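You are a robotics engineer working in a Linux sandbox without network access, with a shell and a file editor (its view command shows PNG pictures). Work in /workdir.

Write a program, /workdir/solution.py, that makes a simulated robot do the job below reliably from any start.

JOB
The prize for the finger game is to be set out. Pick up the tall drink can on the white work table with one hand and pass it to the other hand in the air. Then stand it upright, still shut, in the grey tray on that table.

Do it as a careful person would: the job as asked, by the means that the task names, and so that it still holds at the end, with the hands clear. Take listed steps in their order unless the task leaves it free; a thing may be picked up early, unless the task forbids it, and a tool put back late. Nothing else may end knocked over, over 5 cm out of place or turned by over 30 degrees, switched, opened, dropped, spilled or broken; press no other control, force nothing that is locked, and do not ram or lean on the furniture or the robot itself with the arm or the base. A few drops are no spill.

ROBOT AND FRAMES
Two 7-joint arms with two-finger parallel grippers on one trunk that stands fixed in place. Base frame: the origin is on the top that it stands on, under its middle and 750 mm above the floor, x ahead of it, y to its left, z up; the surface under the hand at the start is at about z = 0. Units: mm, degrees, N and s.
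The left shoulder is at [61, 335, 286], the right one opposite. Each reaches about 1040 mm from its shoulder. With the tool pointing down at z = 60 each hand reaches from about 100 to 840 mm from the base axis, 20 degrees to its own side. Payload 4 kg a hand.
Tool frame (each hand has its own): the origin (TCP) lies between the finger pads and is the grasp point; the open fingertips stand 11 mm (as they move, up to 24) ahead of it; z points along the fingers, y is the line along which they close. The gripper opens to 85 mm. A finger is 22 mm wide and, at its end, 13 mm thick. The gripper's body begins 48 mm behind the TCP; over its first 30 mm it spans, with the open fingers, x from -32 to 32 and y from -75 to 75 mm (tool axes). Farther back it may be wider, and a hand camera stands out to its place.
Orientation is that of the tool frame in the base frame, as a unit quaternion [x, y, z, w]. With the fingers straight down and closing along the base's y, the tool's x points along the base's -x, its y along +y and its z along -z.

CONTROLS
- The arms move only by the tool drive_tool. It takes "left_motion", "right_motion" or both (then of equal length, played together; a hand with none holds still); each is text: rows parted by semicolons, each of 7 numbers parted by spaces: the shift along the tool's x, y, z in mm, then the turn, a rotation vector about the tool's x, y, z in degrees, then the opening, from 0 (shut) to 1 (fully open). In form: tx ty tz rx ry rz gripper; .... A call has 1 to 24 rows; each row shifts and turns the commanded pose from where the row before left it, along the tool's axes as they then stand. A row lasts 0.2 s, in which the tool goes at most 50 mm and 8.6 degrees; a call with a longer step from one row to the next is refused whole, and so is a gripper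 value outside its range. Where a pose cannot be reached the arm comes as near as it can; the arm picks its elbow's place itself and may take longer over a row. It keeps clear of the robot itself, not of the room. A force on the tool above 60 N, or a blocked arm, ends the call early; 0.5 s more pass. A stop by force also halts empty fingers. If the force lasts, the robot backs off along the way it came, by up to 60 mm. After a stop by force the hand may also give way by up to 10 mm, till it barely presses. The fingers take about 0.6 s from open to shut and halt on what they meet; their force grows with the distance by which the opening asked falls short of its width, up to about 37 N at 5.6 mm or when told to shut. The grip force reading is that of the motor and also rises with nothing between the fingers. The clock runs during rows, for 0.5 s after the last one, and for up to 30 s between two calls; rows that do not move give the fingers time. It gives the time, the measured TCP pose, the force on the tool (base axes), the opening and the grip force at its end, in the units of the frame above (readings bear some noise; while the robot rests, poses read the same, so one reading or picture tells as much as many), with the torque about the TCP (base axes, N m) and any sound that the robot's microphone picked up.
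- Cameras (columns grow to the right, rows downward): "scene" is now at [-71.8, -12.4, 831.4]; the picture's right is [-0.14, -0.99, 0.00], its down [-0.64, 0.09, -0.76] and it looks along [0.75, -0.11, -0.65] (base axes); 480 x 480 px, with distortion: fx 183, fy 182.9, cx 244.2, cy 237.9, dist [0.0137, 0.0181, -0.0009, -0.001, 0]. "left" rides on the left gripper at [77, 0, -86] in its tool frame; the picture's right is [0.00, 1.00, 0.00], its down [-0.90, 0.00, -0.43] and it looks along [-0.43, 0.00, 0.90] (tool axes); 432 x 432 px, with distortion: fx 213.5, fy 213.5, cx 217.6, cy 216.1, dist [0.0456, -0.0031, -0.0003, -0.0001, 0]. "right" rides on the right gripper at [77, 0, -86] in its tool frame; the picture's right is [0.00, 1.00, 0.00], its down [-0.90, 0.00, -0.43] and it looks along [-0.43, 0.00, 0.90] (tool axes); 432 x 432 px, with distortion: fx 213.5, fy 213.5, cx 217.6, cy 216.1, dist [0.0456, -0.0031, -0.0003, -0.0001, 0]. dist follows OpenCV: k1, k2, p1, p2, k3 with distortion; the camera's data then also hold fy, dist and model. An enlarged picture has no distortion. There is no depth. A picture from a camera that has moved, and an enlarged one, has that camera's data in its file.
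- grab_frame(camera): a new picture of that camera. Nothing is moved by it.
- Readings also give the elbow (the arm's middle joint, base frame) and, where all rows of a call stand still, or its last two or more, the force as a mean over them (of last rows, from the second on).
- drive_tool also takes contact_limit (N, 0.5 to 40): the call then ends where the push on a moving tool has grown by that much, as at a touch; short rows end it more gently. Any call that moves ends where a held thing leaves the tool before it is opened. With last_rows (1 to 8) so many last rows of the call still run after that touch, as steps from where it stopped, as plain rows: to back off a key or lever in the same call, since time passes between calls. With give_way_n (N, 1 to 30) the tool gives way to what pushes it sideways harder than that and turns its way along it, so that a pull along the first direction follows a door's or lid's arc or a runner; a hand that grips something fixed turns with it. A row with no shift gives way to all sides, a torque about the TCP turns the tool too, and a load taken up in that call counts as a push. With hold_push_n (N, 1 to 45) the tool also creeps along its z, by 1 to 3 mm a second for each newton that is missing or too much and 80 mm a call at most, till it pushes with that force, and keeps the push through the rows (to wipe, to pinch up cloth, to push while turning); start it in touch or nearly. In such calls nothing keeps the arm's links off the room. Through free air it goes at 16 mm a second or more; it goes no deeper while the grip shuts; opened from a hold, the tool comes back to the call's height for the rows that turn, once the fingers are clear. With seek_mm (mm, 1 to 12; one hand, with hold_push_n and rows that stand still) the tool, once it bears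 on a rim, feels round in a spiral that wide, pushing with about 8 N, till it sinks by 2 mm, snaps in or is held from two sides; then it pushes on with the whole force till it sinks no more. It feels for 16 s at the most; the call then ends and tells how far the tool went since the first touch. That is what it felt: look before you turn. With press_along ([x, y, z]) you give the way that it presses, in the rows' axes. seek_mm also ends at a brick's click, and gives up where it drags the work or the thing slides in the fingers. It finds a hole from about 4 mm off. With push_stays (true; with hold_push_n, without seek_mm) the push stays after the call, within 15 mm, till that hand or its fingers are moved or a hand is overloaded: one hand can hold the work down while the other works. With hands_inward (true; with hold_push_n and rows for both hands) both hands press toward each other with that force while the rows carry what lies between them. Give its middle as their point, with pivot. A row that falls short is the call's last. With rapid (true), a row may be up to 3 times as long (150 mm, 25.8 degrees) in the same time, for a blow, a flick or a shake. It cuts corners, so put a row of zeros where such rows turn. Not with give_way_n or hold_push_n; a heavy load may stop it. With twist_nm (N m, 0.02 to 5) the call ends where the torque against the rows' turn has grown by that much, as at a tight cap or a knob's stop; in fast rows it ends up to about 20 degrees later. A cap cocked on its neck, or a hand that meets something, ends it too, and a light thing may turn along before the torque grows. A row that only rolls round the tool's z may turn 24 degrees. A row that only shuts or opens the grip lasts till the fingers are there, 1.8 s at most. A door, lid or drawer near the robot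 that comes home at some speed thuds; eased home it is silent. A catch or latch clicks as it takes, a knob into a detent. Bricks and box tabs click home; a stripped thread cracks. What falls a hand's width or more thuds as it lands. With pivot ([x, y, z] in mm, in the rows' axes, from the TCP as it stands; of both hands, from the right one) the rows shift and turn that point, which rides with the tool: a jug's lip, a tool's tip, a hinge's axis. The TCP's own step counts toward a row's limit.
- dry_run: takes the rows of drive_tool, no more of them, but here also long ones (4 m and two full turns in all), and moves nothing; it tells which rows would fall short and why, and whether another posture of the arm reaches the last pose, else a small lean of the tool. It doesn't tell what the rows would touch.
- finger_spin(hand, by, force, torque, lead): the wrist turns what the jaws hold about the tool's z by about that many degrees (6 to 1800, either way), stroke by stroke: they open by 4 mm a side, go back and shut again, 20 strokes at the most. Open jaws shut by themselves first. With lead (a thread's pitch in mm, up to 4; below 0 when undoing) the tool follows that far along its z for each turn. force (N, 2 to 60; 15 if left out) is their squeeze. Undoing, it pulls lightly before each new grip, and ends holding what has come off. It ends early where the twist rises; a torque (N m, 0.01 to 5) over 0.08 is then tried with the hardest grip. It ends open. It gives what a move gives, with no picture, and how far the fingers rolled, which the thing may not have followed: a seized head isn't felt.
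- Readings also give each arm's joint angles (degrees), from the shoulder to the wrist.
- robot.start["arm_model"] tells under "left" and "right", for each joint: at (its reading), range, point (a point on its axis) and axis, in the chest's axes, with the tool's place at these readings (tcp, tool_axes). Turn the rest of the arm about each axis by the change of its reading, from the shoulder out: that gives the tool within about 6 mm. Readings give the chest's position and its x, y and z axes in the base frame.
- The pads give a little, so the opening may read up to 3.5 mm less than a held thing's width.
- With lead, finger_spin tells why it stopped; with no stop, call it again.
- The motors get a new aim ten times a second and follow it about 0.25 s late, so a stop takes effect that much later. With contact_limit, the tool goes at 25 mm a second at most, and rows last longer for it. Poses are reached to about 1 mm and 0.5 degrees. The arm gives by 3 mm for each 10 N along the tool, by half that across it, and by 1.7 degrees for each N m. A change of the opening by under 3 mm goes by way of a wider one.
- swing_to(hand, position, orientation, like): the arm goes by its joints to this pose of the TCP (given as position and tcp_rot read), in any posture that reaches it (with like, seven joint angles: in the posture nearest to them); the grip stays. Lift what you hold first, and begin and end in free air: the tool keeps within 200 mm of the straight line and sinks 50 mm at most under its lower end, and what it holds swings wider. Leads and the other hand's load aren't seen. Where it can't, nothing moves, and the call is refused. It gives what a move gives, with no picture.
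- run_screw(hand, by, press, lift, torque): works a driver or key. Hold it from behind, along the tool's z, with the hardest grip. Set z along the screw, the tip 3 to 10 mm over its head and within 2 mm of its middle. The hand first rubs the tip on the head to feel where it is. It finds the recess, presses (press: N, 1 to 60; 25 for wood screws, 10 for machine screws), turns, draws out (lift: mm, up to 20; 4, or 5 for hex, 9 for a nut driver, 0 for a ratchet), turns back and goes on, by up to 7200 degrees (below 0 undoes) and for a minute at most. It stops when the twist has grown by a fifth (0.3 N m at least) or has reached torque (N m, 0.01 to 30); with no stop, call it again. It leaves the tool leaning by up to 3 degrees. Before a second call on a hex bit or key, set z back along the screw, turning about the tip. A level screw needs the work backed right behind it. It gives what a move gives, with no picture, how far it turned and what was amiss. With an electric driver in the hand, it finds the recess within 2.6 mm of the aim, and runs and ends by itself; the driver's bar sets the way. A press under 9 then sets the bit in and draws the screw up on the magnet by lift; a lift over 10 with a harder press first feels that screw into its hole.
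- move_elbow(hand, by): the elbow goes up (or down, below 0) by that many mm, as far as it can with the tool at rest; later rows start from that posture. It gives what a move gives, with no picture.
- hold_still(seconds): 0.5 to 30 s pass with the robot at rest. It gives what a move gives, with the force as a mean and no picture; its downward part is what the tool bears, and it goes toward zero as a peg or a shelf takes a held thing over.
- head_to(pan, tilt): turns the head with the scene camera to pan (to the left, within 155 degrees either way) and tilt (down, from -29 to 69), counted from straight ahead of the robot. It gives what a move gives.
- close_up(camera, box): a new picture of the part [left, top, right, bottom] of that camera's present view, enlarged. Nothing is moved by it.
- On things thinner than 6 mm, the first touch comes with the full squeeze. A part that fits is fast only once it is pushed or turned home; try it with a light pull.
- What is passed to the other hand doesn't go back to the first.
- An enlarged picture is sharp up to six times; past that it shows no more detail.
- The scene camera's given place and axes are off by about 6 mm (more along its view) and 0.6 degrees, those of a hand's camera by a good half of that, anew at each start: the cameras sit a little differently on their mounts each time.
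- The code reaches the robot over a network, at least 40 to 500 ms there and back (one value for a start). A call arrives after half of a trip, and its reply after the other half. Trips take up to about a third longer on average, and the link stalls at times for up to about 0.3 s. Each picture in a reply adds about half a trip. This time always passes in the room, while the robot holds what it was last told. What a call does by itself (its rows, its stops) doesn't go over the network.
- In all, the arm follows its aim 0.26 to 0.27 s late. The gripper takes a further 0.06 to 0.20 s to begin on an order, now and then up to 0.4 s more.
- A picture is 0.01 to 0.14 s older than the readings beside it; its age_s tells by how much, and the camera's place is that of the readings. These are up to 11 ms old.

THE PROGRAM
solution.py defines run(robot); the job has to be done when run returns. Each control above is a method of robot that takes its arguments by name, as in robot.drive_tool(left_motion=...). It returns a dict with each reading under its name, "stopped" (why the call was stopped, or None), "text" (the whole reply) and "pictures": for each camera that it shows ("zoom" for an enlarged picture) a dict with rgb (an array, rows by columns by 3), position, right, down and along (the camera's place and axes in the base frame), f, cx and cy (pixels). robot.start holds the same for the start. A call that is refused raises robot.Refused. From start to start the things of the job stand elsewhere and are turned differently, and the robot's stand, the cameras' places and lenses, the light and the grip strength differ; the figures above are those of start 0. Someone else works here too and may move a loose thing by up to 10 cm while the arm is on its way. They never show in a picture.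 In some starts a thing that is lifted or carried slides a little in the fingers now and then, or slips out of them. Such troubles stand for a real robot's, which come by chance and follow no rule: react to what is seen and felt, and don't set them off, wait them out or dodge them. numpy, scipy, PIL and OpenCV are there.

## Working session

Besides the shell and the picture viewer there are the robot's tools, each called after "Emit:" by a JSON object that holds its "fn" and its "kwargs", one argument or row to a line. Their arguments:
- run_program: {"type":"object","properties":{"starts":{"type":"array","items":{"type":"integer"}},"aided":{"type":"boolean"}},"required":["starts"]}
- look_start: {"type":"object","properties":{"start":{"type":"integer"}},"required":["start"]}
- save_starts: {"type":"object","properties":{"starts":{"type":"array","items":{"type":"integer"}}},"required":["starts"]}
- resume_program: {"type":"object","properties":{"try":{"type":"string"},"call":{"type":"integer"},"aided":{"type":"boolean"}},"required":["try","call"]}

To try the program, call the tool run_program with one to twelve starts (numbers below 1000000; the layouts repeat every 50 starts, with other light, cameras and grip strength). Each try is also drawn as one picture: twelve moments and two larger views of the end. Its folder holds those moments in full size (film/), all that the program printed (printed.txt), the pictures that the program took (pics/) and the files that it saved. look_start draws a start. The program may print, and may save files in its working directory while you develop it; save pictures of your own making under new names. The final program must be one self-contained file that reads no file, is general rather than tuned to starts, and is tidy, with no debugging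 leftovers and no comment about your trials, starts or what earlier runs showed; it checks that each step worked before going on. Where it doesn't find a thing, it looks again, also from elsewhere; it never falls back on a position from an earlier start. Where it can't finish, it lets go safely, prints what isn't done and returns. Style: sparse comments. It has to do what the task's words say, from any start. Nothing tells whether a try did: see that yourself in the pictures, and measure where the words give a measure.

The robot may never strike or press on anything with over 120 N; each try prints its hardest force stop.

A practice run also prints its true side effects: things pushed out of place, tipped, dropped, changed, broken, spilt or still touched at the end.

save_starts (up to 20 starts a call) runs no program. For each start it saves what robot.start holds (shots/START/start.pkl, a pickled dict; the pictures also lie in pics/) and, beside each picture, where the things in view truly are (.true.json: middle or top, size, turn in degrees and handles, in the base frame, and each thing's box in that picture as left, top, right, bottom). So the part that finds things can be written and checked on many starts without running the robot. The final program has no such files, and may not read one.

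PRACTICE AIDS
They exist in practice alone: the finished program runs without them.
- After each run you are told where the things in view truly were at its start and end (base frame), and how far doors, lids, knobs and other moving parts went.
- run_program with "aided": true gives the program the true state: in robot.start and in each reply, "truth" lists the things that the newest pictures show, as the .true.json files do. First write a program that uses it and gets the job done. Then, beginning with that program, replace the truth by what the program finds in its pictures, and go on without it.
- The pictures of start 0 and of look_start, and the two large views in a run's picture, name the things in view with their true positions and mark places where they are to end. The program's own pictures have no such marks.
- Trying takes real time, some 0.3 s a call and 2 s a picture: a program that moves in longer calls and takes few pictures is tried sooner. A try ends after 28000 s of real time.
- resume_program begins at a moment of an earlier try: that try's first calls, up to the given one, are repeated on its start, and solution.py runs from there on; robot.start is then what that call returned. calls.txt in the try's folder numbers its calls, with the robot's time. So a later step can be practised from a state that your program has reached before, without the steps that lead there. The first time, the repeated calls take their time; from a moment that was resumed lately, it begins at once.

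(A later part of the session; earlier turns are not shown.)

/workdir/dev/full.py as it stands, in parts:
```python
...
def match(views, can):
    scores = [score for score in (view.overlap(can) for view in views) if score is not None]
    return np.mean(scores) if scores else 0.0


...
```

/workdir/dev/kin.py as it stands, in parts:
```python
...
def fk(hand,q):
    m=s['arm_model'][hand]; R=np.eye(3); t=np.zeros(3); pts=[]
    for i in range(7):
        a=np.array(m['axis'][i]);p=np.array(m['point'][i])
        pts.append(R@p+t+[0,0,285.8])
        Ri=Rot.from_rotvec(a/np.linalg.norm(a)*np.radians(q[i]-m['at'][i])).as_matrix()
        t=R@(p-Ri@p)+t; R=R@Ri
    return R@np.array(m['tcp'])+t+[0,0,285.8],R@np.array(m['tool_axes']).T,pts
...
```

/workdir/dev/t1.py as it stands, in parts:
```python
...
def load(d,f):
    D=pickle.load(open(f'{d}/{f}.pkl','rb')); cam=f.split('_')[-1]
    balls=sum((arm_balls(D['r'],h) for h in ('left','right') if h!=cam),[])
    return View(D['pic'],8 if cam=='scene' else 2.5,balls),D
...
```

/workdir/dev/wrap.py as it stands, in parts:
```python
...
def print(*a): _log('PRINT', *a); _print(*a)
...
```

```bash
cd /workdir/dev && cat vision.py && cat build.sh wrap.py stress.py modes1.py
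```

```text
"""Pick up the drink can, pass it from the right hand to the left, and stand it in the grey tray."""
from collections import namedtuple

import cv2
import numpy as np
from scipy.optimize import least_squares
from scipy.spatial.transform import Rotation

UP = np.array([0.0, 0.0, 1.0])

# The can (mm); heights count from its foot.
CAN_RADIUS, CAN_HEIGHT, RIM_RADIUS = 33.0, 168.0, 28.0
BAND_TOP, SHOULDER, RIM = 57.0, 150.0, 166.5
PALE_EDGE = 2.5
# The tray (mm), outside.
TRAY_SIZE, TRAY_HEIGHT, TRAY_FLOOR = np.array([252.0, 162.0]), 28.0, 4.0
# The plan view of the work table: its corners and the size of a cell (mm).
PLAN_LOW, PLAN_HIGH, CELL = np.array([180.0, -520.0]), np.array([1060.0, 560.0]), 4.0

# The grip: openings (mm), and a force (N) that holds well but lets both hands squeeze at once.
OPEN, SQUEEZES, FIRM = 85.0, (61.3, 58.0, 54.7, 51.4), 21.0
# The pass: where, the hands' headings, and how far apart they hold the can.
PASS_PLACE, GIVE_HEADING, TAKE_HEADING, HAND_GAP = np.array([620.0, -110.0]), 80.0, -70.0, 44.0
# Heights of the can's foot at the pass and over the tray's rim, and of a hand that clears the standing can.
PASS_HEIGHT, CROSSING_HEIGHT, HOVER_HEIGHT = 63.0, 77.0, 250.0
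ATTEMPTS = 10


def unit(v):
    return v / max(np.linalg.norm(v), 1e-9)


def across(axis):
    """Two unit vectors square to the axis and to each other."""
    a = unit(np.cross(axis, [1.0, 0, 0] if abs(axis[0]) < 0.8 else [0, 1.0, 0]))
    return a, np.cross(axis, a)


def level(degrees):
    return np.array([np.cos(np.radians(degrees)), np.sin(np.radians(degrees)), 0.0])


def bearing(v):
    return np.degrees(np.arctan2(v[1], v[0]))


class Can(namedtuple("Can", "middle axis")):
    def at(self, height):
        return self.middle + np.multiply.outer(np.asarray(height) - CAN_HEIGHT / 2, self.axis)

    def height_of(self, point):
        return (point - self.middle) @ self.axis + CAN_HEIGHT / 2

    @property
    def tilt(self):
        return np.degrees(np.arccos(np.clip(self.axis[2], -1, 1)))

    @property
    def lowest(self):
        ends = self.at([0, CAN_HEIGHT])[:, 2]
        return ends.min() - RIM_RADIUS * np.sin(np.radians(self.tilt))


class Tray(namedtuple("Tray", "middle yaw")):
    def depth_of(self, xy):
        """How far points lie inside the rim; below 0 outside."""
        offset = np.asarray(xy)[..., :2] - self.middle
        local = np.stack([offset @ level(self.yaw)[:2], offset @ level(self.yaw + 90)[:2]], -1)
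        beyond = np.abs(local) - TRAY_SIZE / 2
        return -np.linalg.norm(np.maximum(beyond, 0), axis=-1) - np.minimum(beyond.max(-1), 0)


class View:
    """A picture, its camera, and the balls (centre, radius) that may hide the table in it."""

    def __init__(self, picture, error, balls=()):
        self.pic, self.error, self.balls = picture, error, balls
        self.eye = np.asarray(picture["position"], float)
        self.axes = np.array([picture["right"], picture["down"], picture["along"]], float)
        self.focus = np.array([picture["f"], picture.get("fy", picture["f"])], float)
        self.centre = np.array([picture["cx"], picture["cy"]], float)
        dist = picture.get("dist")
        self.dist = np.zeros(5) if dist is None else np.asarray(dist, float)
        self.colour = self.balance(picture["rgb"])
        self.shape = self.colour.shape[:2]
        r, g, b = cv2.split(cv2.GaussianBlur(self.colour, (0, 0), 0.9))
        purple = np.minimum(r - g, 1.3 * (b - g)) / (g + 0.12)
        faint = cv2.morphologyEx(np.uint8((purple > 0.07) & (g < 0.55)), cv2.MORPH_OPEN, np.ones((3, 3)))
        count, self.labels = cv2.connectedComponents(faint)
        self.areas = np.bincount(self.labels.ravel(), minlength=count)
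        strong = np.bincount(self.labels[(purple > 0.14) & (g < 0.3)], minlength=count)
        self.areas[strong < 0.15 * self.areas] = 0
        self.areas[0] = 0
        self.purple = self.areas[self.labels] > 0

    @staticmethod
    def balance(rgb):
        """Scale the colours so that the table is about (1, 1, 1)."""
        image = np.float32(rgb)
        pixels = image[::3, ::3].reshape(-1, 3)
        high, low = pixels.max(1), pixels.min(1)
        white = np.percentile(pixels.mean(1), 95)
        plain = pixels[(high < 250) & (high > 0.6 * white) & (low > 0.68 * high)]
        cast = np.median(plain / plain.mean(1, keepdims=True), 0) if len(plain) > 50 else np.ones(3)
        return image / np.float32(cast * max(white, 1.0))

    def depth(self, points):
        return (points - self.eye) @ self.axes[2]

    def project(self, points):
        local = (points - self.eye) @ self.axes.T
        flat = np.clip(local[..., :2] / np.maximum(local[..., 2:], 1.0), -2.5, 2.5)
        r2 = (flat ** 2).sum(-1, keepdims=True)
        return flat * (1 + self.dist[0] * r2 + self.dist[1] * r2 ** 2) * self.focus + self.centre

    def sees(self, points):
        pixels = self.project(points)
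        inside = (pixels > 1).all(-1) & (pixels < np.array(self.shape[::-1]) - 2).all(-1)
        return inside & (self.depth(points) > 10)

    def on_plane(self, pixel, z):
        seen = flat = (pixel - self.centre) / self.focus
        for _ in range(6):
            flat = seen / (1 + self.dist[0] * (flat @ flat) + self.dist[1] * (flat @ flat) ** 2)
        ray = np.append(flat, 1.0) @ self.axes
        return self.eye + ray * (z - self.eye[2]) / min(ray[2], -1e-3)

    def sample(self, image, points):
        pixels = np.float32(self.project(points))
        return cv2.remap(np.float32(image), pixels[..., 0], pixels[..., 1], cv2.INTER_LINEAR)

    def overlap(self, can):
        """How well the can's purple part would match the purple in the picture, from 0 to 1."""
        if not self.sees(can.at([60, 105, 150])).any():
            return None
        a, b = across(can.axis)
        turns = np.linspace(0, 2 * np.pi, 20, endpoint=False)[:, None]
        ring = np.cos(turns) * a + np.sin(turns) * b
        drawn = np.zeros(self.shape, np.uint8)

        def paint(rings, value):
            points = np.vstack([can.at(height) + radius * ring for height, radius in rings])
            cv2.fillConvexPoly(drawn, cv2.convexHull(np.int32(self.project(points) * 8)), value, shift=3)

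        paint([(BAND_TOP, CAN_RADIUS - PALE_EDGE), (SHOULDER, CAN_RADIUS - 1), (RIM, RIM_RADIUS)], 1)
        if can.height_of(self.eye) > RIM:
            paint([(RIM, RIM_RADIUS), (CAN_HEIGHT, RIM_RADIUS)], 0)
        elif can.height_of(self.eye) < BAND_TOP:
            paint([(0, CAN_RADIUS), (BAND_TOP, CAN_RADIUS)], 0)
        covered = self.labels[drawn > 0]
        common = np.count_nonzero(self.areas[covered])
        return common / max(len(covered) + self.areas[np.unique(covered)].sum() - common, 1)

    def plan(self, z):
        """The picture as seen from above on a level plane, and the cells that it truly shows."""
        points = np.dstack([plan_cells(), np.full(plan_cells().shape[:2], z)])
        shown = self.sees(points)
        rays = points - self.eye
        lengths = np.linalg.norm(rays, axis=-1)
        for centre, radius in self.balls:
            offset = centre - self.eye
            along = np.clip(rays @ offset / lengths, 0, lengths)
            shown &= offset @ offset - along ** 2 > radius ** 2
        return self.sample(cv2.GaussianBlur(self.colour, (0, 0), 1.0), points), shown


def plan_cells():
    x, y = (np.arange(low, high, CELL) for low, high in zip(PLAN_LOW, PLAN_HIGH))
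    return np.dstack(np.meshgrid(x, y, indexing="ij"))


def match(views, can):
    scores = [score for score in (view.overlap(can) for view in views) if score is not None]
    return np.mean(scores) if scores else 0.0


def outline(can, eye):
    """Points on the edge of the can's purple part as seen from eye.

    Gives the points, their tangents, the outward ways, and how far off each may be (mm)."""
    rise = can.height_of(eye)
    toward = eye - can.at(rise)
    distance = max(np.linalg.norm(toward), CAN_RADIUS + 1)
    front = unit(toward)
    side = np.cross(can.axis, front)
    taper = (CAN_RADIUS - RIM_RADIUS + 1) / (RIM - SHOULDER)
    rows = []

    def radial(angle):
        return np.cos(angle) * front + np.sin(angle) * side

    for sign in (1, -1):
        out = radial(sign * np.arccos(CAN_RADIUS / distance))
        for height in np.linspace(BAND_TOP + 10, SHOULDER - 4, 14):
            # Seen at a glancing angle the wall mirrors the table and loses its colour.
            if abs(rise - height) < 1.3 * distance:
                rows.append((can.at(height) + (CAN_RADIUS - PALE_EDGE) * out, can.axis, out, 1.0))
        for height in np.linspace(SHOULDER + 2, RIM - 4, 4):
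            radius = CAN_RADIUS - taper * (height - SHOULDER)
            cosine = (radius - (rise - height) * taper) / distance
            if abs(cosine) < 0.7:
                out = radial(sign * np.arccos(cosine))
                rows.append((can.at(height) + radius * out, can.axis - taper * out, out, 1.0))
    for angle in np.radians(np.linspace(-60, 60, 13)):
        out, tangent = radial(angle), radial(angle + np.pi / 2)
        if rise > SHOULDER - distance:
            rows.append((can.at(RIM) + RIM_RADIUS * out, tangent, can.axis - taper * out, 1.0))
        if abs(angle) < 0.8 and abs(rise - BAND_TOP) < 1.3 * distance:
            rows.append((can.at(BAND_TOP) + CAN_RADIUS * out, tangent, -can.axis, 20.0))
    return [np.array(column) for column in zip(*rows)] if rows else None


def find_edges(view, can, reach):
    """Pair the outline with the outermost purple within reach (mm) of it in the picture."""
    model = outline(can, view.eye)
    if model is None:
        return None
    points, tangents, outward, spread = model
    pixels = view.project(points)
    normals = (view.project(points + tangents) - pixels)[:, ::-1] * [1, -1]
    normals /= np.maximum(np.linalg.norm(normals, axis=1, keepdims=True), 1e-9)
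    normals *= np.sign(((view.project(points + outward) - pixels) * normals).sum(1))[:, None]
    scale = view.focus[0] / np.maximum(view.depth(points), 10)
    spans = np.maximum(np.maximum(reach, 0.8 * spread) * scale, 3.0)
    probes = pixels[:, None] + (np.linspace(-1, 1, 81) * spans[:, None])[..., None] * normals[:, None]
    hits = cv2.remap(np.float32(view.purple), *np.float32(probes).transpose(2, 0, 1), cv2.INTER_LINEAR) > 0.5
    last = 80 - np.argmax(hits[:, ::-1], axis=1)
    edges = probes[np.arange(len(last)), last]
    framed = (edges > 2).all(1) & (edges < np.array(view.shape[::-1]) - 3).all(1)
    good = hits.any(1) & (last < 80) & framed & view.sees(points)
    return points[good], normals[good], edges[good], scale[good], spread[good]


def fit_can(views, guess, prior):
    """Fit the can to the views' edges, with prior(can) as further residuals.

    Each camera may be a little off, and blur may swell the purple. Gives the can and the
    largest share of the outline that one view confirms."""
    a, b = across(guess.axis)
    state = np.zeros(5 + 4 * len(views))

    def can_of(x):
        return Can(guess.middle + x[:3], unit(guess.axis + 0.01 * (x[3] * a + x[4] * b)))

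    def misses(x, pairs):
        now = can_of(x)
        turn = np.cross(before.axis, now.axis)
        for (points, normals, edges, scale, spread), view, own in zip(pairs, views, x[5:].reshape(-1, 4)):
            moved = points + now.middle - before.middle + np.cross(turn, points - before.middle)
            moved += own[:3] - shifts[views.index(view)]
            off = ((view.project(moved) - edges) * normals).sum(1) + own[3] * (spread < 2)
            yield off / np.hypot(spread * scale * 0.5, 1.0)

    def residuals(x, pairs, soft):
        edge = np.concatenate(list(misses(x, pairs)))
        edge = soft * np.sign(edge) * np.sqrt(np.log1p((edge / soft) ** 2))
        cameras = x[5:].reshape(-1, 4) / [[view.error] * 3 + [1.2] for view in views]
        return np.concatenate([0.6 * edge, cameras.ravel(), prior(can_of(x))])

    nothing = (np.zeros((0, 3)), np.zeros((0, 2)), np.zeros((0, 2)), np.zeros(0), np.zeros(0))
    for reach, soft in ((28, 8.0), (20, 5.0), (12, 3.0), (7, 2.0), (5, 1.5)):
        before, shifts = can_of(state), state[5:].reshape(-1, 4)[:, :3].copy()
        pairs = [find_edges(view, Can(before.middle + shift, before.axis), reach) or nothing
                 for view, shift in zip(views, shifts)]
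        state = least_squares(residuals, state, args=(pairs, soft), max_nfev=12).x
    shares = [np.count_nonzero((np.abs(off) < 2) & (pair[4] < 2)) / 45
              for off, pair in zip(misses(state, pairs), pairs)]
    return can_of(state), max(shares)


def standing(can):
    return np.append(can.axis[:2] / 0.002, (can.middle[2] - CAN_HEIGHT / 2 - 1) / 1.0)


def lying(can):
    return [can.axis[2] / 0.1, (can.lowest - CAN_RADIUS + RIM_RADIUS - 2) / 3]


def find_can(views):
    """The can at rest on the table, standing or lying, or None."""
    guesses = {standing: [], lying: []}
    for view in views:
        for label in np.argsort(-view.areas)[:3]:
            if view.areas[label] < 20:
                continue
            pixel = np.argwhere(view.labels == label).mean(0)[::-1]
            for z in (95, 110, 125):
                guesses[standing].append(Can(view.on_plane(pixel, z) * [1, 1, 0] + UP * CAN_HEIGHT / 2, UP))
            for yaw in range(0, 360, 20):
                guesses[lying].append(Can(view.on_plane(pixel, 40) - 6 * UP - 20 * level(yaw), level(yaw)))
    best, best_score = None, 0.35
    for prior, handicap in ((standing, 0.0), (lying, 0.06)):
        near = [can for can in guesses[prior] if (can.middle[:2] > PLAN_LOW).all() and (can.middle[:2] < PLAN_HIGH).all()]
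        if not near or best_score > 0.72:
            continue
        guess = max(near, key=lambda can: match(views, can))
        ways = [guess] if prior is standing else [guess, Can(guess.middle + 40 * guess.axis, -guess.axis)]
        for way in ways:
            can, share = fit_can(views, way, prior)
            score = (match(views, can) + min(share, 1)) / 2 - handicap
            if prior is lying:
                score += 0.1 * band_seen(views, can) - 0.1
            if share > 0.35 and score > best_score:
                best, best_score = can, score
    return best


def band_seen(views, can):
    """Whether the cream band shows where this can would have it, from 0 to 1."""
    warmth = [0.0]
    for view in views:
        toward = unit(view.eye - can.at(can.height_of(view.eye)))
        points = can.at(np.linspace(10, 45, 8)) + CAN_RADIUS * toward
        if view.sees(points).all():
            r, _, b = view.sample(view.colour, points[None])[0].T
            warmth.append(np.mean((r > 1.08 * b) & (b > 0.25)))
    return max(warmth)


def find_held_can(views, tcp, tool, last):
    """The can between the pads of the hand at (tcp, tool), given where it was last, or None."""
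    closing = tool[:, 1]
    grip = last.height_of(tcp)

    def prior(can):
        offset = can.at(can.height_of(tcp)) - tcp
        return [offset @ closing / 1.0, can.axis @ closing / 0.025, offset @ np.cross(closing, can.axis) / 7,
                (can.height_of(tcp) - grip) / 40, np.cross(can.axis, last.axis) @ closing / 0.25]

    guesses = []
    for swing in (0, -8, 8, -16, 16, -24, 24):
        turn = Rotation.from_rotvec(np.radians(swing) * closing)
        for slide in (0, 12, 24, 36, 50, 65, 80):
            axis = turn.apply(last.axis)
            can = Can(tcp + turn.apply(last.middle - tcp) - slide * axis, axis)
            guesses.append((match(views, can) - 0.001 * abs(swing) - 0.0003 * slide, can))
    can, share = fit_can(views, max(guesses, key=lambda guess: guess[0])[1], prior)
    return can if share > 0.25 else None


def tray_signs(views):
    """For each cell: how grey it is (-1 to 1), how much of a thin dark wall (0 to 1), and whether it is seen."""
    grey = wall = votes = 0
    for view in views:
        colour, shown = view.plan(TRAY_HEIGHT / 2)
        r, g, b = cv2.split(cv2.GaussianBlur(colour, (0, 0), 0.8))
        light = (r + g + b) / 3
        cool = (b - r) / (light + 0.05)
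        neutral = (cool > -0.12) & (cool < 0.22) & (np.abs(2 * g - r - b) < 0.1 * light + 0.01) & (light > 0.15)
        counts = shown & (neutral | (light > 0.8) | (cool < -0.12))
        # The scale is grey too, but of a warmer shade and without walls.
        shade = np.clip((0.77 - light) / 0.08, -1, np.clip(0.85 + 8 * cool, 0.2, 1))
        dip = cv2.morphologyEx(light, cv2.MORPH_BLACKHAT, cv2.getStructuringElement(cv2.MORPH_ELLIPSE, (15, 15)))
        grey = grey + counts * np.where(neutral, shade, -1)
        wall = wall + (shown & neutral & (light < 0.62)) * np.clip((dip - 0.03) / 0.1, 0, 1)
        votes = votes + counts
    return np.float32(grey / np.maximum(votes, 1)), np.float32(wall / np.maximum(votes, 1)), votes > 0


def find_tray(views, last=None):
    """The tray, by its grey, its walls and its size, or None. Once seen, it is sought near its last place."""
    cells = plan_cells()
    grey, wall, seen = tray_signs(views)
    allowed = np.linalg.norm(cells - last.middle, axis=-1) < 190 if last else np.ones(seen.shape, bool)
    half = np.arange(-172, 173, CELL)
    window = np.dstack(np.meshgrid(half, half, indexing="ij"))

    def best_place(yaw):
        depth = np.float32(Tray(np.zeros(2), yaw).depth_of(window))
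        scores = sum(cv2.filter2D(sign, -1, kernel, borderType=cv2.BORDER_CONSTANT)[allowed] for sign, kernel in
                     ((grey, np.clip(depth / 20 + 1, 0, 1)), (wall, 5 * np.exp(-(depth / 14) ** 2))))
        return scores.max(), Tray(cells[allowed][scores.argmax()], yaw)

    rough = max((best_place(yaw) for yaw in range(0, 180, 6)), key=lambda fit: fit[0])[1]
    tray = max((best_place(rough.yaw + turn) for turn in range(-4, 5)), key=lambda fit: fit[0])[1]
    depth = tray.depth_of(cells)
    floor, rim = (depth > 6) & seen, (np.abs(depth) < 8) & seen
    if floor.sum() < 0.4 * np.count_nonzero(depth > 6) or rim.sum() < 0.4 * np.count_nonzero(np.abs(depth) < 8):
        return None
    return tray if grey[floor].mean() > 0.55 and wall[rim].mean() > 0.4 else None


def free_spot(views, tray, can):
    """A place near the middle of both arms' reach with bare table all round it."""
    cells = plan_cells()
    bare = np.linalg.norm(cells - can.middle[:2], axis=-1) < (70 if can.tilt < 45 else 120)
    for view in views:
        colour, shown = view.plan(0.0)
        bare |= shown & (colour.min(-1) > 0.65) & (np.ptp(colour, axis=-1) < 0.15)
    room = cv2.distanceTransform(np.uint8(np.pad(bare, 1)), cv2.DIST_L2, 5)[1:-1, 1:-1] * CELL
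    detour = np.linalg.norm(cells - PASS_PLACE, axis=-1)
    score = np.minimum(room, 100) + np.minimum(-tray.depth_of(cells), 100) - 0.5 * detour
    return cells[detour < 160][np.argmax(score[detour < 160])]
#!/bin/sh
cd /workdir/dev; cat vision.py control.py "$@" > ../solution.py; python -m pyflakes ../solution.py 2>/dev/null; python -c "import ast;ast.parse(open('../solution.py').read())"


# ---------------- development logging ----------------
import pickle as _pk, time as _time
import os as _os
_LOG = open('log.txt', 'w'); _LOG.write(_os.getcwd() + '\n')
def _log(*a): _LOG.write(' '.join(map(str, a)) + '\n'); _LOG.flush()
_S = {'truth': {}, 'n': 0, 'call': 0, 'r': {}}
def _r(v, d=0): return str(np.round(np.asarray(v, float), d).tolist()).replace('.0,', ',').replace('.0]', ']').replace(' ', '')
class _Proxy:
    def __init__(s, robot): s._robot = robot; s.start = robot.start; s.Refused = robot.Refused; s._note(robot.start)
    def _note(s, r):
        for t in r.get('truth') or []: _S['truth'][t['name']] = t
        _S['r'].update({k: v for k, v in r.items() if k not in ('pictures', 'arm_model', 'truth')})
    def __getattr__(s, name):
        def f(**kw):
            _S['call'] += 1
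            try: r = getattr(s._robot, name)(**kw)
            except s.Refused as e: _log(f"#{_S['call']} {name} REFUSED {e}"); raise
            s._note(r)
            if name in ('grab_frame', 'close_up'): return r
            h = kw.get('hand') or ('left' if 'left_motion' in kw else 'right')
            m = kw.get(h + '_motion', '')
            c = _S['truth'].get('beer can', {}); t = _S['truth'].get('print tray', {})
            extra = [l for l in r['text'].split('\n') if not l.startswith(('left_', 'right_', 'time', 'chest', 'head', 'stopped in')) and 'joints allow' not in l]
            R = _S['r']
            _log(f"#{_S['call']} t={R['time']} {name} {h} n={m.count(';')+1} ask={float(m.split()[-1])*85 if m else 0:.1f} p={_r(R[h+'_position'])} F={_r(R[h+'_wrist_force'],1)} op={R[h+'_opening']} gf={R[h+'_gripper_force']} q={_r(R[h+'_joint angles'])}"
                 f" can={_r(c.get('centre',[]))}t{c.get('tilt')} tray={_r(t.get('top',[]))}{t.get('yaw')}", 'STOP ' + r['stopped'][:110] if r.get('stopped') else '', *extra)
            return r
        return f
def _dump(kind, views, **kw):
    _S['n'] += 1
    _pk.dump(dict(views=[(v.pic, v.error, v.balls) for v in views], truth=dict(_S['truth']), r=dict(_S['r']), **kw), open(f"v{_S['n']:02d}_{kind}.pkl", 'wb'))
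    return f"   v{_S['n']:02d} {kind}"
def _can_txt(can):
    if can is None: return 'NONE'
    T = _S['truth'].get('beer can')
    return f"{_r(can.middle)} t{can.tilt:.1f}" + (f" err={_r(can.middle-T['centre'])} tt={T['tilt']}" if T else '')
_fc, _fh, _ft, _fs, _follow = find_can, find_held_can, find_tray, free_spot, Job.follow
def find_can(views):
    t0 = _time.process_time(); can = _fc(views); _log(_dump('can', views), _can_txt(can), f'm={match(views, can):.2f}' if can else '', f'{_time.process_time()-t0:.1f}s'); return can
def find_held_can(views, tcp, tool, last):
    t0 = _time.process_time(); can = _fh(views, tcp, tool, last)
    _log(_dump('held', views, tcp=tcp, tool=tool, last=tuple(last)), _can_txt(can), f'h={can.height_of(tcp):.0f} m={match(views, can):.2f}' if can else '', f'{_time.process_time()-t0:.1f}s'); return can
def find_tray(views, *a):
    tr = _ft(views, *a); T = _S['truth'].get('print tray')
    _log(_dump('tray', views), 'NONE' if tr is None else f"{_r(tr.middle)} {tr.yaw}" + (f" err={_r(tr.middle-T['top'][:2])} {(tr.yaw-T['yaw']+90)%180-90}" if T else '')); return tr
def free_spot(*a):
    p = _fs(*a); _log('   spot', _r(p)); return p
_fit = fit_can
def _follow2(self, can, prior, *a):
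    global fit_can
    def spy(views, guess, pr):
        seen, share = _fit(views, guess, pr); _log(_dump('follow', views, last=tuple(guess)), _can_txt(seen), f'sh={share:.2f} m={match(views, seen):.2f} d={np.linalg.norm(seen.middle-guess.middle):.0f}'); return seen, share
    fit_can = spy
    try: return _follow(self, can, prior, *a)
    finally: fit_can = _fit
Job.follow = _follow2
_print = print
def print(*a): _log('PRINT', *a); _print(*a)
_run = run
def run(robot): _run(_Proxy(robot))


# ---------------- development: forced mishaps ----------------
import zlib as _z
def _mode(job):
    p = [t for t in job.rig.robot.start['truth'] if t['name'] == 'beer can'][0]['centre']
    return MODES[min(MODES, key=lambda k: np.hypot(k[0] - p[0], k[1] - p[1]))]
def _drop(hand, tilt=0, roll=0, low=None):
    if tilt or roll:
        can = hand.can; R = Rotation.from_rotvec(np.radians(tilt) * hand.tool[:, 1] + np.radians(roll) * level(hand.heading)).as_matrix()
        foot = can.at(0); new = foot.copy(); new[2] = low
        hand.move(new + R @ (hand.tcp - foot), R @ hand.tool, step=10)
    keep = hand.asked, hand.load
    hand.asked = OPEN; hand.drive([[0] * 6] * 3)
    if tilt or roll: hand.load = None; hand.move(hand.tcp - 90 * hand.tool[:, 2] + 60 * UP)
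    hand.asked, hand.load = keep; hand.drive([[0] * 6] * 3)
    _log('PRINT forced drop')
_carry, _done = Job.carry, set()
def _carry2(self, hand, place, height, heading):
    m = _mode(self)
    if m[0] == hand.name and not _done:
        _done.add(1)
        where = m[1]
        if where == 'rim':
            u = unit(np.append(self.spot - self.tray.middle, 0))[:2]
            place2 = min((self.tray.middle + k * u for k in range(0, 200, 2)), key=lambda p: abs(self.tray.depth_of(p) + 10))
        else: place2 = {'spot': self.spot, 'goal': place}[where]
        _carry(self, hand, place2, height, heading); _drop(hand, *m[2:])
    return _carry(self, hand, place, height, heading)
Job.carry = _carry2
_pick, _sit, _fcx = Job.pick_up, Job.stand_in_tray, find_can
def _pick2(self, hand):
    global find_can
    m = _mode(self)
    if m[0] == 'stale' and 1 not in _done:
        _done.add(1)
        def fake(views):
            global find_can
            find_can = _fcx; c = _fcx(views); return Can(c.middle + [*m[1], 0], c.axis)
        find_can = fake
    return _pick(self, hand)
def _sit2(self):
    m = _mode(self)
    if m[0] == 'stale' and 2 not in _done: _done.add(2); self.tray = Tray(self.tray.middle + m[2], self.tray.yaw)
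    return _sit(self)
Job.pick_up, Job.stand_in_tray = _pick2, _sit2
MODES = {(657,-213): ('right','spot'), (733,-11): ('left','goal'), (893,-166): ('left','rim'), (642,-195): ('right','spot',-30,0,22),
         (863,-114): ('left','spot',-30,0,22), (681,-41): ('stale',(-30,45),(60,-75)), (688,-12): ('right','spot',0,32,22), (704,-120): ('left','goal',-30,0,26)}
```

```bash
cd /workdir && ls runs | tail -30; ls runs/010_start51 | head -50; cat dev/sum.py dev/kin.py; cd dev; python sum.py ../runs/010_start51 | cut -c1-220 | tail -40
```

```text
007_start106
007_start108
007_start109
007_start110
007_start18
007_start2
007_start52
007_start68
007_start74
008_start1
008_start18
008_start2
009_start104
009_start105
009_start106
009_start108
009_start109
009_start52
009_start64
009_start68
009_start73
009_start74
010_start102
010_start118
010_start51
010_start54
010_start55
010_start56
010_start58
010_start59
calls.txt
film
film.png
log.txt
pics
printed.txt
solution.py
v01_can.pkl
v02_tray.pkl
v03_follow.pkl
v04_follow.pkl
v05_follow.pkl
v06_follow.pkl
v07_held.pkl
v08_held.pkl
v09_held.pkl
v10_can.pkl
v11_tray.pkl
import re,sys,numpy as np
for d in sys.argv[1:]:
    L=open(d+'/log.txt').read().split('\n'); out=[]; errs={}; gf=[]; lastt=None; lasth=None
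    for i,l in enumerate(L):
        m=re.match(r'\s+(v\d+) (\w+) (.*)',l)
        if m:
            k=m.group(2)
            if 'NONE' in l: out.append(f'{m.group(1)} {k} NONE')
            e=re.search(r'err=\[(.*?)\]',l)
            if e:
                e=np.linalg.norm([float(v) for v in e.group(1).split(',')]); errs.setdefault(k,[]).append(e)
                if e>(9 if k!='tray' else 15): out.append(l.strip())
            t=re.search(r' t([\d.]+) .*tt=(\d+)',l)
            if t and abs(float(t.group(1))-float(t.group(2)))>4: out.append('TILT '+l.strip())
            h=re.search(r' t([\d.]+) .* h=(-?\d+)',l)
            if h:
                hh=int(h.group(2))
                if (lasth and abs(hh-lasth)>7 and not 36<lasth-hh<52) or float(h.group(1))>4: out.append(f'{m.group(1)} slide h{lasth}->{hh} t{h.group(1)}')
                lasth=hh
        if l.startswith('PRINT') and 'stands in the tray.' not in l: out.append(l[:170]); lasth=None
        if 'REFUSED' in l or 'heard' in l: out.append(l[:8]+l[-120:])
        if 'STOP' in l and 'changed by as much' not in l: out.append(l[:30]+l[l.index('STOP'):])
        t=re.search(r'tray=\[(\d+),(-?\d+)',l)
        if t:
            t=np.array(t.groups(),float)
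            if lastt is not None and np.abs(t-lastt).max()>3: out.append(f'{l[:14]} TRAY {lastt}->{t}')
            lastt=t
        g=re.search(r'gf=([\d.]+)',l)
        if g: gf.append(float(g.group(1)))
    print(d.split('/')[-1],f'gf{max(gf):.0f}',*[f'{k}{max(v):.0f}' for k,v in errs.items()],'|',' | '.join(out))
import numpy as np,pickle
from scipy.spatial.transform import Rotation as Rot
from scipy.optimize import least_squares
s=pickle.load(open('/workdir/shots/0/start.pkl','rb'))
def fk(hand,q):
    m=s['arm_model'][hand]; R=np.eye(3); t=np.zeros(3); pts=[]
    for i in range(7):
        a=np.array(m['axis'][i]);p=np.array(m['point'][i])
        pts.append(R@p+t+[0,0,285.8])
        Ri=Rot.from_rotvec(a/np.linalg.norm(a)*np.radians(q[i]-m['at'][i])).as_matrix()
        t=R@(p-Ri@p)+t; R=R@Ri
    return R@np.array(m['tcp'])+t+[0,0,285.8],R@np.array(m['tool_axes']).T,pts
def ori(h,p):
    h,p=np.radians([h,p])
    z=np.array([np.cos(h)*np.cos(p),np.sin(h)*np.cos(p),-np.sin(p)])
    x=np.array([np.cos(h)*np.sin(p),np.sin(h)*np.sin(p),np.cos(p)])
    return np.c_[x,np.cross(z,x),z]
def ik(hand,P,R,q0=None):
    m=s['arm_model'][hand]; rg=np.array(m['range'])
    if q0 is None: q0=np.array(m['at']); q0[6]-=180
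    def f(q):
        p,r,pts=fk(hand,q)
        return np.r_[p-P,Rot.from_matrix(r@R.T).as_rotvec()*300,0.003*(pts[3][2]-750),0.001*(q-q0)]
    r=least_squares(f,q0,bounds=(rg[:,0]+3,rg[:,1]-3),max_nfev=60)
    return r.x,np.linalg.norm(r.fun[:6]),fk(hand,r.x)[2][3]
if __name__=='__main__':
    np.set_printoptions(precision=0,suppress=True,linewidth=200)
    for c in [(550,-274),(601,-274),(640,-200),(680,-40),(750,-289),(893,-166),(830,40),(900,0)]:
        rad=np.degrees(np.arctan2(c[1]+335,c[0]-61))
        for pit in (20,30,40):
            for dh in (0,25):
                R=ori(rad+dh,pit); out=[]
                for back in (0,120):
                    q,e,el=ik('right',np.array([*c,125])-back*R[:,2],R)
                    out.append(f'{e:4.0f} {q} el{el}')
                print(c,pit,dh,*out)
    print('left')
    for c in [(510,111),(510,211),(560,211),(532,0),(590,27),(593,126),(450,250)]:
        for h in (-45,-60,-75,-90):
            R=ori(h,10); out=[]
            for back in (0,100):
                q,e,el=ik('left',np.array([*c,73])-back*R[:,2],R)
                out.append(f'{e:4.0f} {q} el{el}')
            print(c,h,*out)
010_start51 gf35 can12 tray6 follow4 held2 | #42 t=647] F=[-0.6,-0.2,-0.2] op=85.3 gf=0.0 q=[-24,52,-23,88,121,-60,-50] can=[735,-105,32]t90 tray=[588,27,3]10.0  heard: thud | PRINT forced drop | PRINT Taking it up again
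```

View /workdir/start0/pics/000_scene.png

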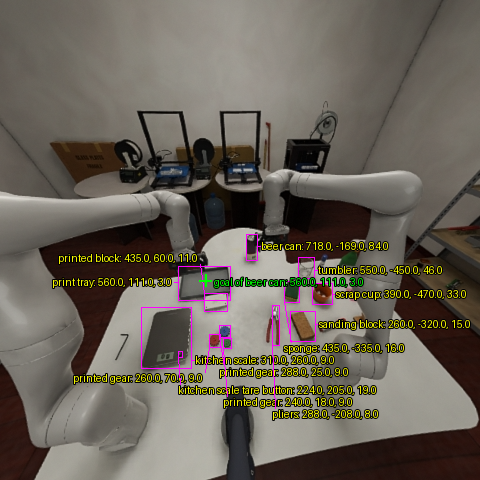

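```bash
cd /workdir; tail -22 runs/010_start51/log.txt | cut -c1-330; echo; tail -14 runs/010_start58/log.txt | cut -c1-330; python - <<'E'
import pickle,numpy as np
s=pickle.load(open('/workdir/shots/0/start.pkl','rb'))
for h in ('left','right'):
    m=s['arm_model'][h]
    print(h,m['range'],np.round(m['point']).tolist(),m['at'])
E
```

```text
#42 t=64.6 drive_tool right n=3 ask=85.0 p=[629,-155,197] F=[-0.6,-0.2,-0.2] op=85.3 gf=0.0 q=[-24,52,-23,88,121,-60,-50] can=[735,-105,32]t90 tray=[588,27,3]10.0  heard: thud
#43 t=66.4 drive_tool right n=3 ask=54.7 p=[629,-155,197] F=[0,0,0.5] op=55.2 gf=0.0 q=[-24,52,-23,88,121,-60,-50] can=[735,-105,32]t90 tray=[588,27,3]10.0 
PRINT forced drop
PRINT Taking it up again: the can slipped out of the right hand.
#47 t=69.8 hold_still right n=1 ask=0.0 p=[629,-155,197] F=[-1.2,-0.8,0.2] op=55.2 gf=0.1 q=[-24,52,-23,88,121,-60,-50] can=[735,-105,32]t90 tray=[588,27,3]10.0 
#48 t=71.8 drive_tool right n=4 ask=85.0 p=[629,-155,197] F=[-0.1,0.2,-1] op=85.1 gf=0.0 q=[-24,52,-23,88,121,-60,-50] can=[735,-105,32]t90 tray=[588,27,3]10.0 
#49 t=73.8 drive_tool right n=6 ask=85.0 p=[620,-210,222] F=[0,0.2,0.4] op=85.1 gf=0.0 q=[-30,50,-22,86,125,-67,-52] can=[735,-105,32]t90 tray=[588,27,3]10.0 
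#50 t=75.4 drive_tool right n=4 ask=85.0 p=[606,-290,258] F=[-0.3,-0.1,0.1] op=85.1 gf=0.1 q=[-36,48,-18,82,128,-78,-55] can=[735,-105,32]t90 tray=[588,27,3]10.0 
#51 t=78.1 drive_tool right n=10 ask=85.0 p=[560,-271,320] F=[0.3,0.2,0] op=85.1 gf=0.0 q=[-38,12,-22,125,90,-40,-54] can=[735,-105,32]t90 tray=[588,27,3]10.0 
#52 t=79.0 drive_tool left n=1 ask=85.0 p=[500,250,300] F=[0.3,0.7,0.3] op=85.1 gf=0.0 q=[-32,22,-2,127,97,-70,-33] can=[735,-105,32]t90 tray=[588,27,3]10.0 
#53 t=80.3 head_to right n=1 ask=0.0 p=[560,-270,320] F=[-0.4,0.3,0.5] op=85.1 gf=0.0 q=[-38,12,-22,125,90,-40,-54] can=[735,-105,32]t90 tray=[588,27,3]10.0 
   v10 can [726,-105,40] t92.7 err=[-9,0,8] tt=90 m=0.66 2.0s
   v11 tray [584,32] 9 err=[-4,5] -1.0
   spot [632,-152]
#58 swing_to REFUSED it found no way there; nothing moved
#59 swing_to REFUSED it found no way there; nothing moved
#60 swing_to REFUSED it found no way there; nothing moved
#61 swing_to REFUSED it found no way there; nothing moved
#62 swing_to REFUSED it found no way there; nothing moved
#63 t=87.0 drive_tool right n=4 ask=85.0 p=[560,-270,320] F=[0.3,0.6,-1] op=85.1 gf=0.1 q=[-38,12,-22,125,90,-40,-54] can=[735,-105,32]t90 tray=[588,27,3]10.0 
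#64 t=88.6 drive_tool left n=4 ask=85.0 p=[500,250,300] F=[-0.7,-0.1,-0.2] op=85.1 gf=0.1 q=[-32,22,-2,127,97,-70,-33] can=[735,-105,32]t90 tray=[588,27,3]10.0 
PRINT Not done: the can was not passed from hand to hand or stood in the tray, as the fallen can is out of reach.

#85 t=139.1 drive_tool left n=9 ask=85.0 p=[499,250,300] F=[-0.5,-0.9,-0.4] op=85.2 gf=0.0 q=[-79,72,-98,127,48,16,24] can=[652,-235,32]t90 tray=[510,161,3]-90.0 
#86 t=140.6 head_to right n=1 ask=0.0 p=[560,-270,320] F=[-1,0,-0.1] op=85.3 gf=0.1 q=[-76,44,-91,123,76,9,-29] can=[652,-235,32]t90 tray=[510,161,3]-90.0 
   v17 can [646,-228,43] t94.6 err=[-6,7,11] tt=90 m=0.71 2.8s
   v18 tray [512,168] 89 err=[2,7] -1.0
   spot [620,-112]
#91 t=149.0 drive_tool right n=6 ask=85.0 p=[490,-410,401] F=[0,-0.3,0.1] op=85.3 gf=0.0 q=[-94,68,-123,112,51,50,5] can=[652,-235,32]t90 tray=[510,161,3]-90.0 
#92 swing_to REFUSED it found no way there; nothing moved
#93 swing_to REFUSED it found no way there; nothing moved
#94 swing_to REFUSED it found no way there; nothing moved
#95 swing_to REFUSED it found no way there; nothing moved
#96 swing_to REFUSED it found no way there; nothing moved
#97 t=152.7 drive_tool right n=4 ask=85.0 p=[490,-409,401] F=[-0.1,-0.1,0.4] op=85.3 gf=0.0 q=[-94,68,-123,112,51,50,5] can=[652,-235,32]t90 tray=[510,161,3]-90.0 
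#98 t=154.4 drive_tool left n=4 ask=85.0 p=[499,250,299] F=[0,0.2,-0.3] op=85.2 gf=0.1 q=[-79,72,-98,127,48,16,24] can=[652,-235,32]t90 tray=[510,161,3]-90.0 
PRINT Not done: the can was not stood in the tray, as the fallen can is out of reach.
left [[-175.0, 175.0], [-126.0, 126.0], [-175.0, 175.0], [2.0, 145.0], [-175.0, 175.0], [-117.0, 117.0], [-175.0, 175.0]] [[60.0, 330.0, -128.0], [61.0, 335.0, 0.0], [137.0, 333.0, 196.0], [210.0, 320.0, 393.0], [361.0, 197.0, 319.0], [439.0, 136.0, 280.0], [439.0, 136.0, 113.0]] [6.3, 21.31, -28.76, 92.7, 10.81, 68.77, 142.67]
right [[-175.0, 175.0], [-126.0, 126.0], [-175.0, 175.0], [2.0, 145.0], [-175.0, 175.0], [-117.0, 117.0], [-175.0, 175.0]] [[60.0, -330.0, -128.0], [58.0, -335.0, 0.0], [160.0, -373.0, 180.0], [261.0, -401.0, 363.0], [420.0, -272.0, 323.0], [502.0, -208.0, 302.0], [502.0, -208.0, 134.0]] [-17.22, 31.09, -53.57, 83.26, 25.11, 78.23, 142.51]
```

```bash
cd /workdir; grep -n -v "follow\|held" runs/010_start118/log.txt | cut -c1-260 | sed -n 25,80p
```

```text
36:#58 t=75.3 drive_tool left n=4 ask=58.0 p=[632,-151,150] F=[0.4,0.8,0.2] op=64.0 gf=25.1 q=[12,63,-18,93,59,-51,-13] can=[630,-147,148]t1 tray=[588,85,3]97.0 
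37:#59 t=76.9 drive_tool right n=4 ask=85.0 p=[629,-151,195] F=[-0.2,-0.8,-0.6] op=85.0 gf=0.0 q=[-44,95,-103,87,52,53,49] can=[630,-147,147]t1 tray=[588,85,3]97.0 
38:#60 t=78.7 drive_tool right n=6 ask=85.0 p=[620,-204,220] F=[1.2,-0.1,-0.4] op=85.0 gf=0.1 q=[-49,94,-106,86,49,60,51] can=[630,-147,147]t1 tray=[588,85,3]97.0 
39:#61 t=80.7 drive_tool right n=3 ask=85.0 p=[607,-282,260] F=[-0.1,0.3,-1] op=85.0 gf=0.1 q=[-54,92,-111,80,44,70,55] can=[630,-147,147]t1 tray=[588,85,3]97.0 
41:#65 t=83.3 drive_tool left n=2 ask=58.0 p=[630,-149,168] F=[0.6,0.1,-4.7] op=64.0 gf=25.8 q=[11,62,-19,94,59,-52,-13] can=[628,-145,166]t1 tray=[588,85,3]97.0 
43:#69 t=87.0 drive_tool left n=6 ask=58.0 p=[614,-49,168] F=[0.1,-0.1,-5.2] op=64.0 gf=26.3 q=[8,57,-17,115,36,-65,6] can=[612,-46,166]t1 tray=[588,85,3]97.0 
45:#73 t=90.2 drive_tool left n=3 ask=85.0 p=[614,-49,168] F=[-0.1,0.2,-1] op=84.8 gf=0.0 q=[8,57,-17,115,36,-65,7] can=[631,-152,33]t90 tray=[588,85,3]97.0  heard: thud
46:#74 t=91.9 drive_tool left n=3 ask=58.0 p=[614,-49,168] F=[-0.2,0.5,0] op=57.9 gf=0.1 q=[8,57,-17,115,36,-65,7] can=[633,-151,32]t90 tray=[588,85,3]97.0 
47:PRINT forced drop
48:PRINT Taking it up again: the can slipped out of the left hand.
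49:#78 t=94.5 hold_still right n=1 ask=0.0 p=[607,-282,260] F=[0.6,0,0.2] op=85.0 gf=0.1 q=[-54,92,-111,80,44,70,55] can=[633,-151,32]t90 tray=[588,85,3]97.0 
50:#79 t=96.2 drive_tool left n=4 ask=85.0 p=[614,-50,168] F=[1,0.2,-0.3] op=85.1 gf=0.0 q=[8,57,-17,115,36,-65,7] can=[633,-151,32]t90 tray=[588,85,3]97.0 
51:#80 t=98.2 drive_tool left n=7 ask=85.0 p=[578,-2,177] F=[-0.1,0.4,-0.6] op=85.1 gf=0.0 q=[3,54,-15,125,40,-71,8] can=[633,-151,32]t90 tray=[588,85,3]97.0 
52:#81 t=99.6 drive_tool left n=4 ask=85.0 p=[525,68,248] F=[-0.1,-0.1,-0.2] op=85.1 gf=0.1 q=[-8,40,-14,137,50,-71,4] can=[633,-151,32]t90 tray=[588,85,3]97.0 
53:#82 t=102.3 drive_tool right n=10 ask=85.0 p=[559,-271,318] F=[0.9,-0.1,-0.4] op=85.0 gf=0.1 q=[-76,42,-88,124,63,4,-17] can=[633,-151,32]t90 tray=[588,85,3]97.0 
54:#83 t=104.5 drive_tool left n=7 ask=85.0 p=[498,253,302] F=[-0.1,0,-0.8] op=85.1 gf=0.1 q=[-33,22,-3,128,97,-70,-33] can=[633,-151,32]t90 tray=[588,85,3]97.0 
55:#84 t=105.6 head_to right n=1 ask=0.0 p=[559,-271,319] F=[0.3,0.4,0] op=85.0 gf=0.1 q=[-76,42,-88,124,63,4,-17] can=[633,-151,32]t90 tray=[588,85,3]97.0 
56:   v17 can [633,-151,36] t91.6 err=[-0,-0,4] tt=90 m=0.79 2.3s
57:   v18 tray [584,84] 96 err=[-4,-1] -1.0
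58:   spot [620,-140]
59:#89 t=111.5 drive_tool right n=6 ask=85.0 p=[491,-409,404] F=[0.4,0.5,-1.4] op=85.0 gf=0.0 q=[-95,66,-121,111,47,48,8] can=[633,-151,32]t90 tray=[588,85,3]97.0 
60:#90 swing_to REFUSED it found no way there; nothing moved
61:#91 swing_to REFUSED it found no way there; nothing moved
62:#92 swing_to REFUSED it found no way there; nothing moved
63:#93 swing_to REFUSED it found no way there; nothing moved
64:#94 t=122.0 swing_to left n=1 ask=0.0 p=[578,-173,228] F=[-0.3,-0.7,-0.3] op=85.1 gf=0.1 q=[52,64,12,16,5,94,34] can=[633,-151,32]t90 tray=[588,85,3]97.0 
66:#98 t=125.0 drive_tool left n=4 ask=85.0 p=[597,-164,158] F=[0.3,-0.1,-0.5] op=85.1 gf=0.1 q=[52,65,15,27,2,82,34] can=[633,-151,32]t90 tray=[588,85,3]97.0 
68:#102 t=127.8 drive_tool left n=3 ask=85.0 p=[614,-156,100] F=[-0.7,-0.4,0.3] op=85.1 gf=0.0 q=[51,68,14,32,3,75,34] can=[633,-151,32]t90 tray=[588,85,3]97.0 
70:#106 t=132.4 drive_tool left n=11 ask=85.0 p=[630,-148,38] F=[-0.1,-0.3,-0.4] op=85.1 gf=0.1 q=[50,72,14,32,3,69,34] can=[633,-151,32]t90 tray=[588,85,3]97.0 
72:#110 t=135.9 drive_tool left n=4 ask=61.3 p=[631,-148,39] F=[2.2,1.8,-0.2] op=64.9 gf=11.7 q=[50,72,14,32,3,69,34] can=[633,-151,32]t90 tray=[588,85,3]97.0 
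73:#111 t=137.6 drive_tool left n=4 ask=58.0 p=[630,-148,39] F=[1.4,1.4,1.4] op=64.2 gf=24.3 q=[50,72,14,32,3,69,34] can=[633,-151,32]t90 tray=[588,85,3]97.0 
74:#112 t=141.0 drive_tool left n=13 ask=58.0 p=[578,-169,220] F=[0.1,-0.3,-4.8] op=64.2 gf=23.8 q=[53,63,14,20,4,92,34] can=[581,-172,213]t90 tray=[588,85,3]97.0 
75:#113 swing_to REFUSED it found no way there; nothing moved
76:PRINT Taking it up again: swing_to was refused: it found no way there; nothing moved.
77:#114 t=142.9 drive_tool right n=6 ask=85.0 p=[557,-279,319] F=[-7,-15.2,4.2] op=81.3 gf=0.1 q=[-78,43,-90,124,65,6,-18] can=[591,-160,201]t89 tray=[588,85,3]97.0 
78:#115 t=144.0 head_to right n=1 ask=0.0 p=[557,-276,316] F=[-4.3,-8.5,-4.1] op=86.0 gf=0.1 q=[-77,42,-89,124,66,5,-18] can=[587,-168,219]t88 tray=[588,85,3]97.0 
80:#120 t=150.9 drive_tool left n=18 ask=58.0 p=[577,86,169] F=[0.3,0.4,-4.3] op=64.2 gf=24.3 q=[-44,91,-66,124,38,-32,62] can=[582,80,172]t3 tray=[588,85,3]97.0 
82:   v25 tray [584,84] 95 err=[-4,-1] -2.0
83:#124 t=158.6 drive_tool left n=24 ask=58.0 p=[577,86,98] F=[0.7,-1,-5.1] op=64.2 gf=24.2 q=[-46,102,-62,120,48,-29,64] can=[581,80,101]t2 tray=[588,85,3]97.0 
84:#125 t=160.5 drive_tool left n=8 ask=58.0 p=[576,85,86] F=[0.8,-0.1,-4] op=64.2 gf=23.9 q=[-46,104,-62,119,49,-29,64] can=[580,79,89]t2 tray=[588,85,3]97.0 STOP stopped in row 6 (left hand): the force on the tool changed by as much as was asked; the command
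86:   v27 tray [584,84] 96 err=[-4,-1] -1.0
87:#129 t=164.2 drive_tool left n=4 ask=85.0 p=[576,85,86] F=[-0.7,0.7,0.4] op=85.3 gf=0.1 q=[-46,104,-62,119,49,-29,64] can=[583,81,88]t0 tray=[588,85,3]97.0 
88:#130 t=166.3 drive_tool left n=7 ask=85.0 p=[540,134,90] F=[0.4,-0.8,-0.5] op=85.3 gf=0.1 q=[-56,104,-60,124,55,-25,63] can=[583,81,88]t0 tray=[588,85,3]97.0 
89:#131 t=168.3 drive_tool left n=7 ask=85.0 p=[489,207,251] F=[-0.2,-0.3,0.7] op=85.3 gf=0.0 q=[-73,83,-77,138,46,-14,49] can=[583,81,88]t0 tray=[588,85,3]97.0 
90:#132 t=169.9 hold_still right n=1 ask=0.0 p=[558,-271,320] F=[-1,0,0.8] op=85.4 gf=0.0 q=[-76,41,-88,124,65,4,-19] can=[583,81,88]t0 tray=[588,85,3]97.0 
91:   v28 can [583,79,85] t0.0 err=[0,-2,-3] tt=0 m=0.86 0.6s
92:   v29 tray [584,84] 95 err=[-4,-1] -2.0
93:PRINT The can was passed from the right hand to the left and stands in the tray.
```

```bash
cd /workdir; ls shots | tr '\n' ' '; python - <<'E'
import json,glob,collections,numpy as np
D=collections.defaultdict(list)
for f in glob.glob('shots/*/**/*.true.json',recursive=True)+glob.glob('shots/pics/*.true.json'):
    j=json.load(open(f))
    things=j if isinstance(j,list) else j.get('things',j)
    for t in things:
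        p=t.get('centre') or t.get('top')
        if p: D[t['name']].append((*p,*(t.get('size') or [0,0,0])[:3]))
for k,v in D.items():
    try:
        v=np.array(v,float); print(k,len(v),v.min(0).round(),v.max(0).round())
    except Exception as e: print(k,v[0])
E
python - <<'E'
import re,glob,numpy as np,sys
sys.path.insert(0,'/workdir/dev')
from kin import fk
for d in sorted(glob.glob('/workdir/runs/00[89]_*')):
    lo={'left':(1e9,),'right':(1e9,)}
    for l in open(d+'/log.txt'):
        m=re.match(r'#\d+ t=\S+ drive_tool (\w+) .* q=\[(.*?)\]',l)
        if m:
            q=[float(v) for v in m.group(2).split(',')]; e=fk(m.group(1),q)[2][3]
            if e[2]<lo[m.group(1)][0]: lo[m.group(1)]=(round(e[2]),e[:2].round().tolist())
    print(d[-12:],lo)
E
```

```text
0 1 10 11 12 13 14 15 16 17 18 19 2 20 21 22 23 24 25 26 27 28 29 3 4 5 6 7 8 9 beer can 90 [ 601. -289.   84.   66.   64.  168.] [893.  63.  84.  66.  64. 168.]
print tray 90 [510.   0.   3. 244. 154.] [593. 211.   3. 244. 154.]
tumbler 90 [ 500. -450.   46.   80.   78.   92.] [ 550. -350.   46.   80.   78.   92.]
ring pull 66 [ 601. -290.  165.   20.   42.    4.] [804.  63. 165.  20.  42.   4.]
glue stick 57 [ 530. -570.   49.   25.   24.   97.] [ 530. -470.   49.   25.   24.   97.]
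sponge 90 [ 385. -335.   16.    0.    0.    0.] [ 435. -235.   16.    0.    0.    0.]
scrap cup 90 [ 340. -470.   33.   84.   82.   65.] [ 390. -370.   33.   84.   82.   65.]
support scrap 195 [ 332. -484.   10.   18.   14.   12.] [ 407. -356.   10.   18.   14.   12.]
printed block 90 [385.  60.  11. 110.  70.  22.] [435. 160.  11. 110.  70.  22.]
bed cleaner bottle trigger 6 [ 479. -739.  180.    0.    0.    0.] [ 480. -689.  180.    0.    0.    0.]
bed cleaner bottle 9 [ 490. -710.  112.   99.   52.  225.] [ 490. -610.  112.   99.   52.  225.]
sanding block 84 [ 210. -320.   15.  110.   62.   30.] [ 260. -220.   15.  110.   62.   30.]
marker pen 27 [ 195. -460.    9.  135.   20.   18.] [ 245. -360.    9.  135.   20.   18.]
pliers 81 [ 238. -208.    8.  173.   40.   16.] [ 288. -107.    8.  173.   40.   16.]
kitchen scale 75 [260. 260.   9. 170. 220.  18.] [310. 360.   9. 170. 220.  18.]
printed gear 222 [190.  18.   9.  36.  35.  18.] [288. 170.   9.  48.  47.  18.]
kitchen scale tare button 45 [174. 205.  19.   0.   0.   0.] [224. 305.  19.   0.   0.   0.]
hex key 15 [250. 460.   3.  95.  36.   5.] [300. 510.   3.  95.  36.   5.]
s/008_start1 {'left': (458, [444.0, 342.0]), 'right': (552, [355.0, -468.0])}
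/008_start18 {'left': (451, [442.0, 389.0]), 'right': (497, [424.0, -329.0])}
s/008_start2 {'left': (451, [422.0, 467.0]), 'right': (529, [403.0, -312.0])}
009_start104 {'left': (458, [430.0, 435.0]), 'right': (535, [399.0, -336.0])}
009_start105 {'left': (451, [432.0, 435.0]), 'right': (547, [384.0, -393.0])}
009_start106 {'left': (458, [439.0, 389.0]), 'right': (553, [347.0, -483.0])}
009_start108 {'left': (457, [414.0, 479.0]), 'right': (263, [364.0, -621.0])}
009_start109 {'left': (437, [422.0, 482.0]), 'right': (541, [394.0, -353.0])}
/009_start52 {'left': (458, [421.0, 460.0]), 'right': (529, [403.0, -312.0])}
/009_start64 {'left': (452, [446.0, 349.0]), 'right': (498, [404.0, -448.0])}
/009_start68 {'left': (458, [438.0, 395.0]), 'right': (255, [358.0, -626.0])}
/009_start73 {'left': (444, [405.0, 512.0]), 'right': (523, [403.0, -269.0])}
/009_start74 {'left': (458, [417.0, 473.0]), 'right': (553, [359.0, -457.0])}
```

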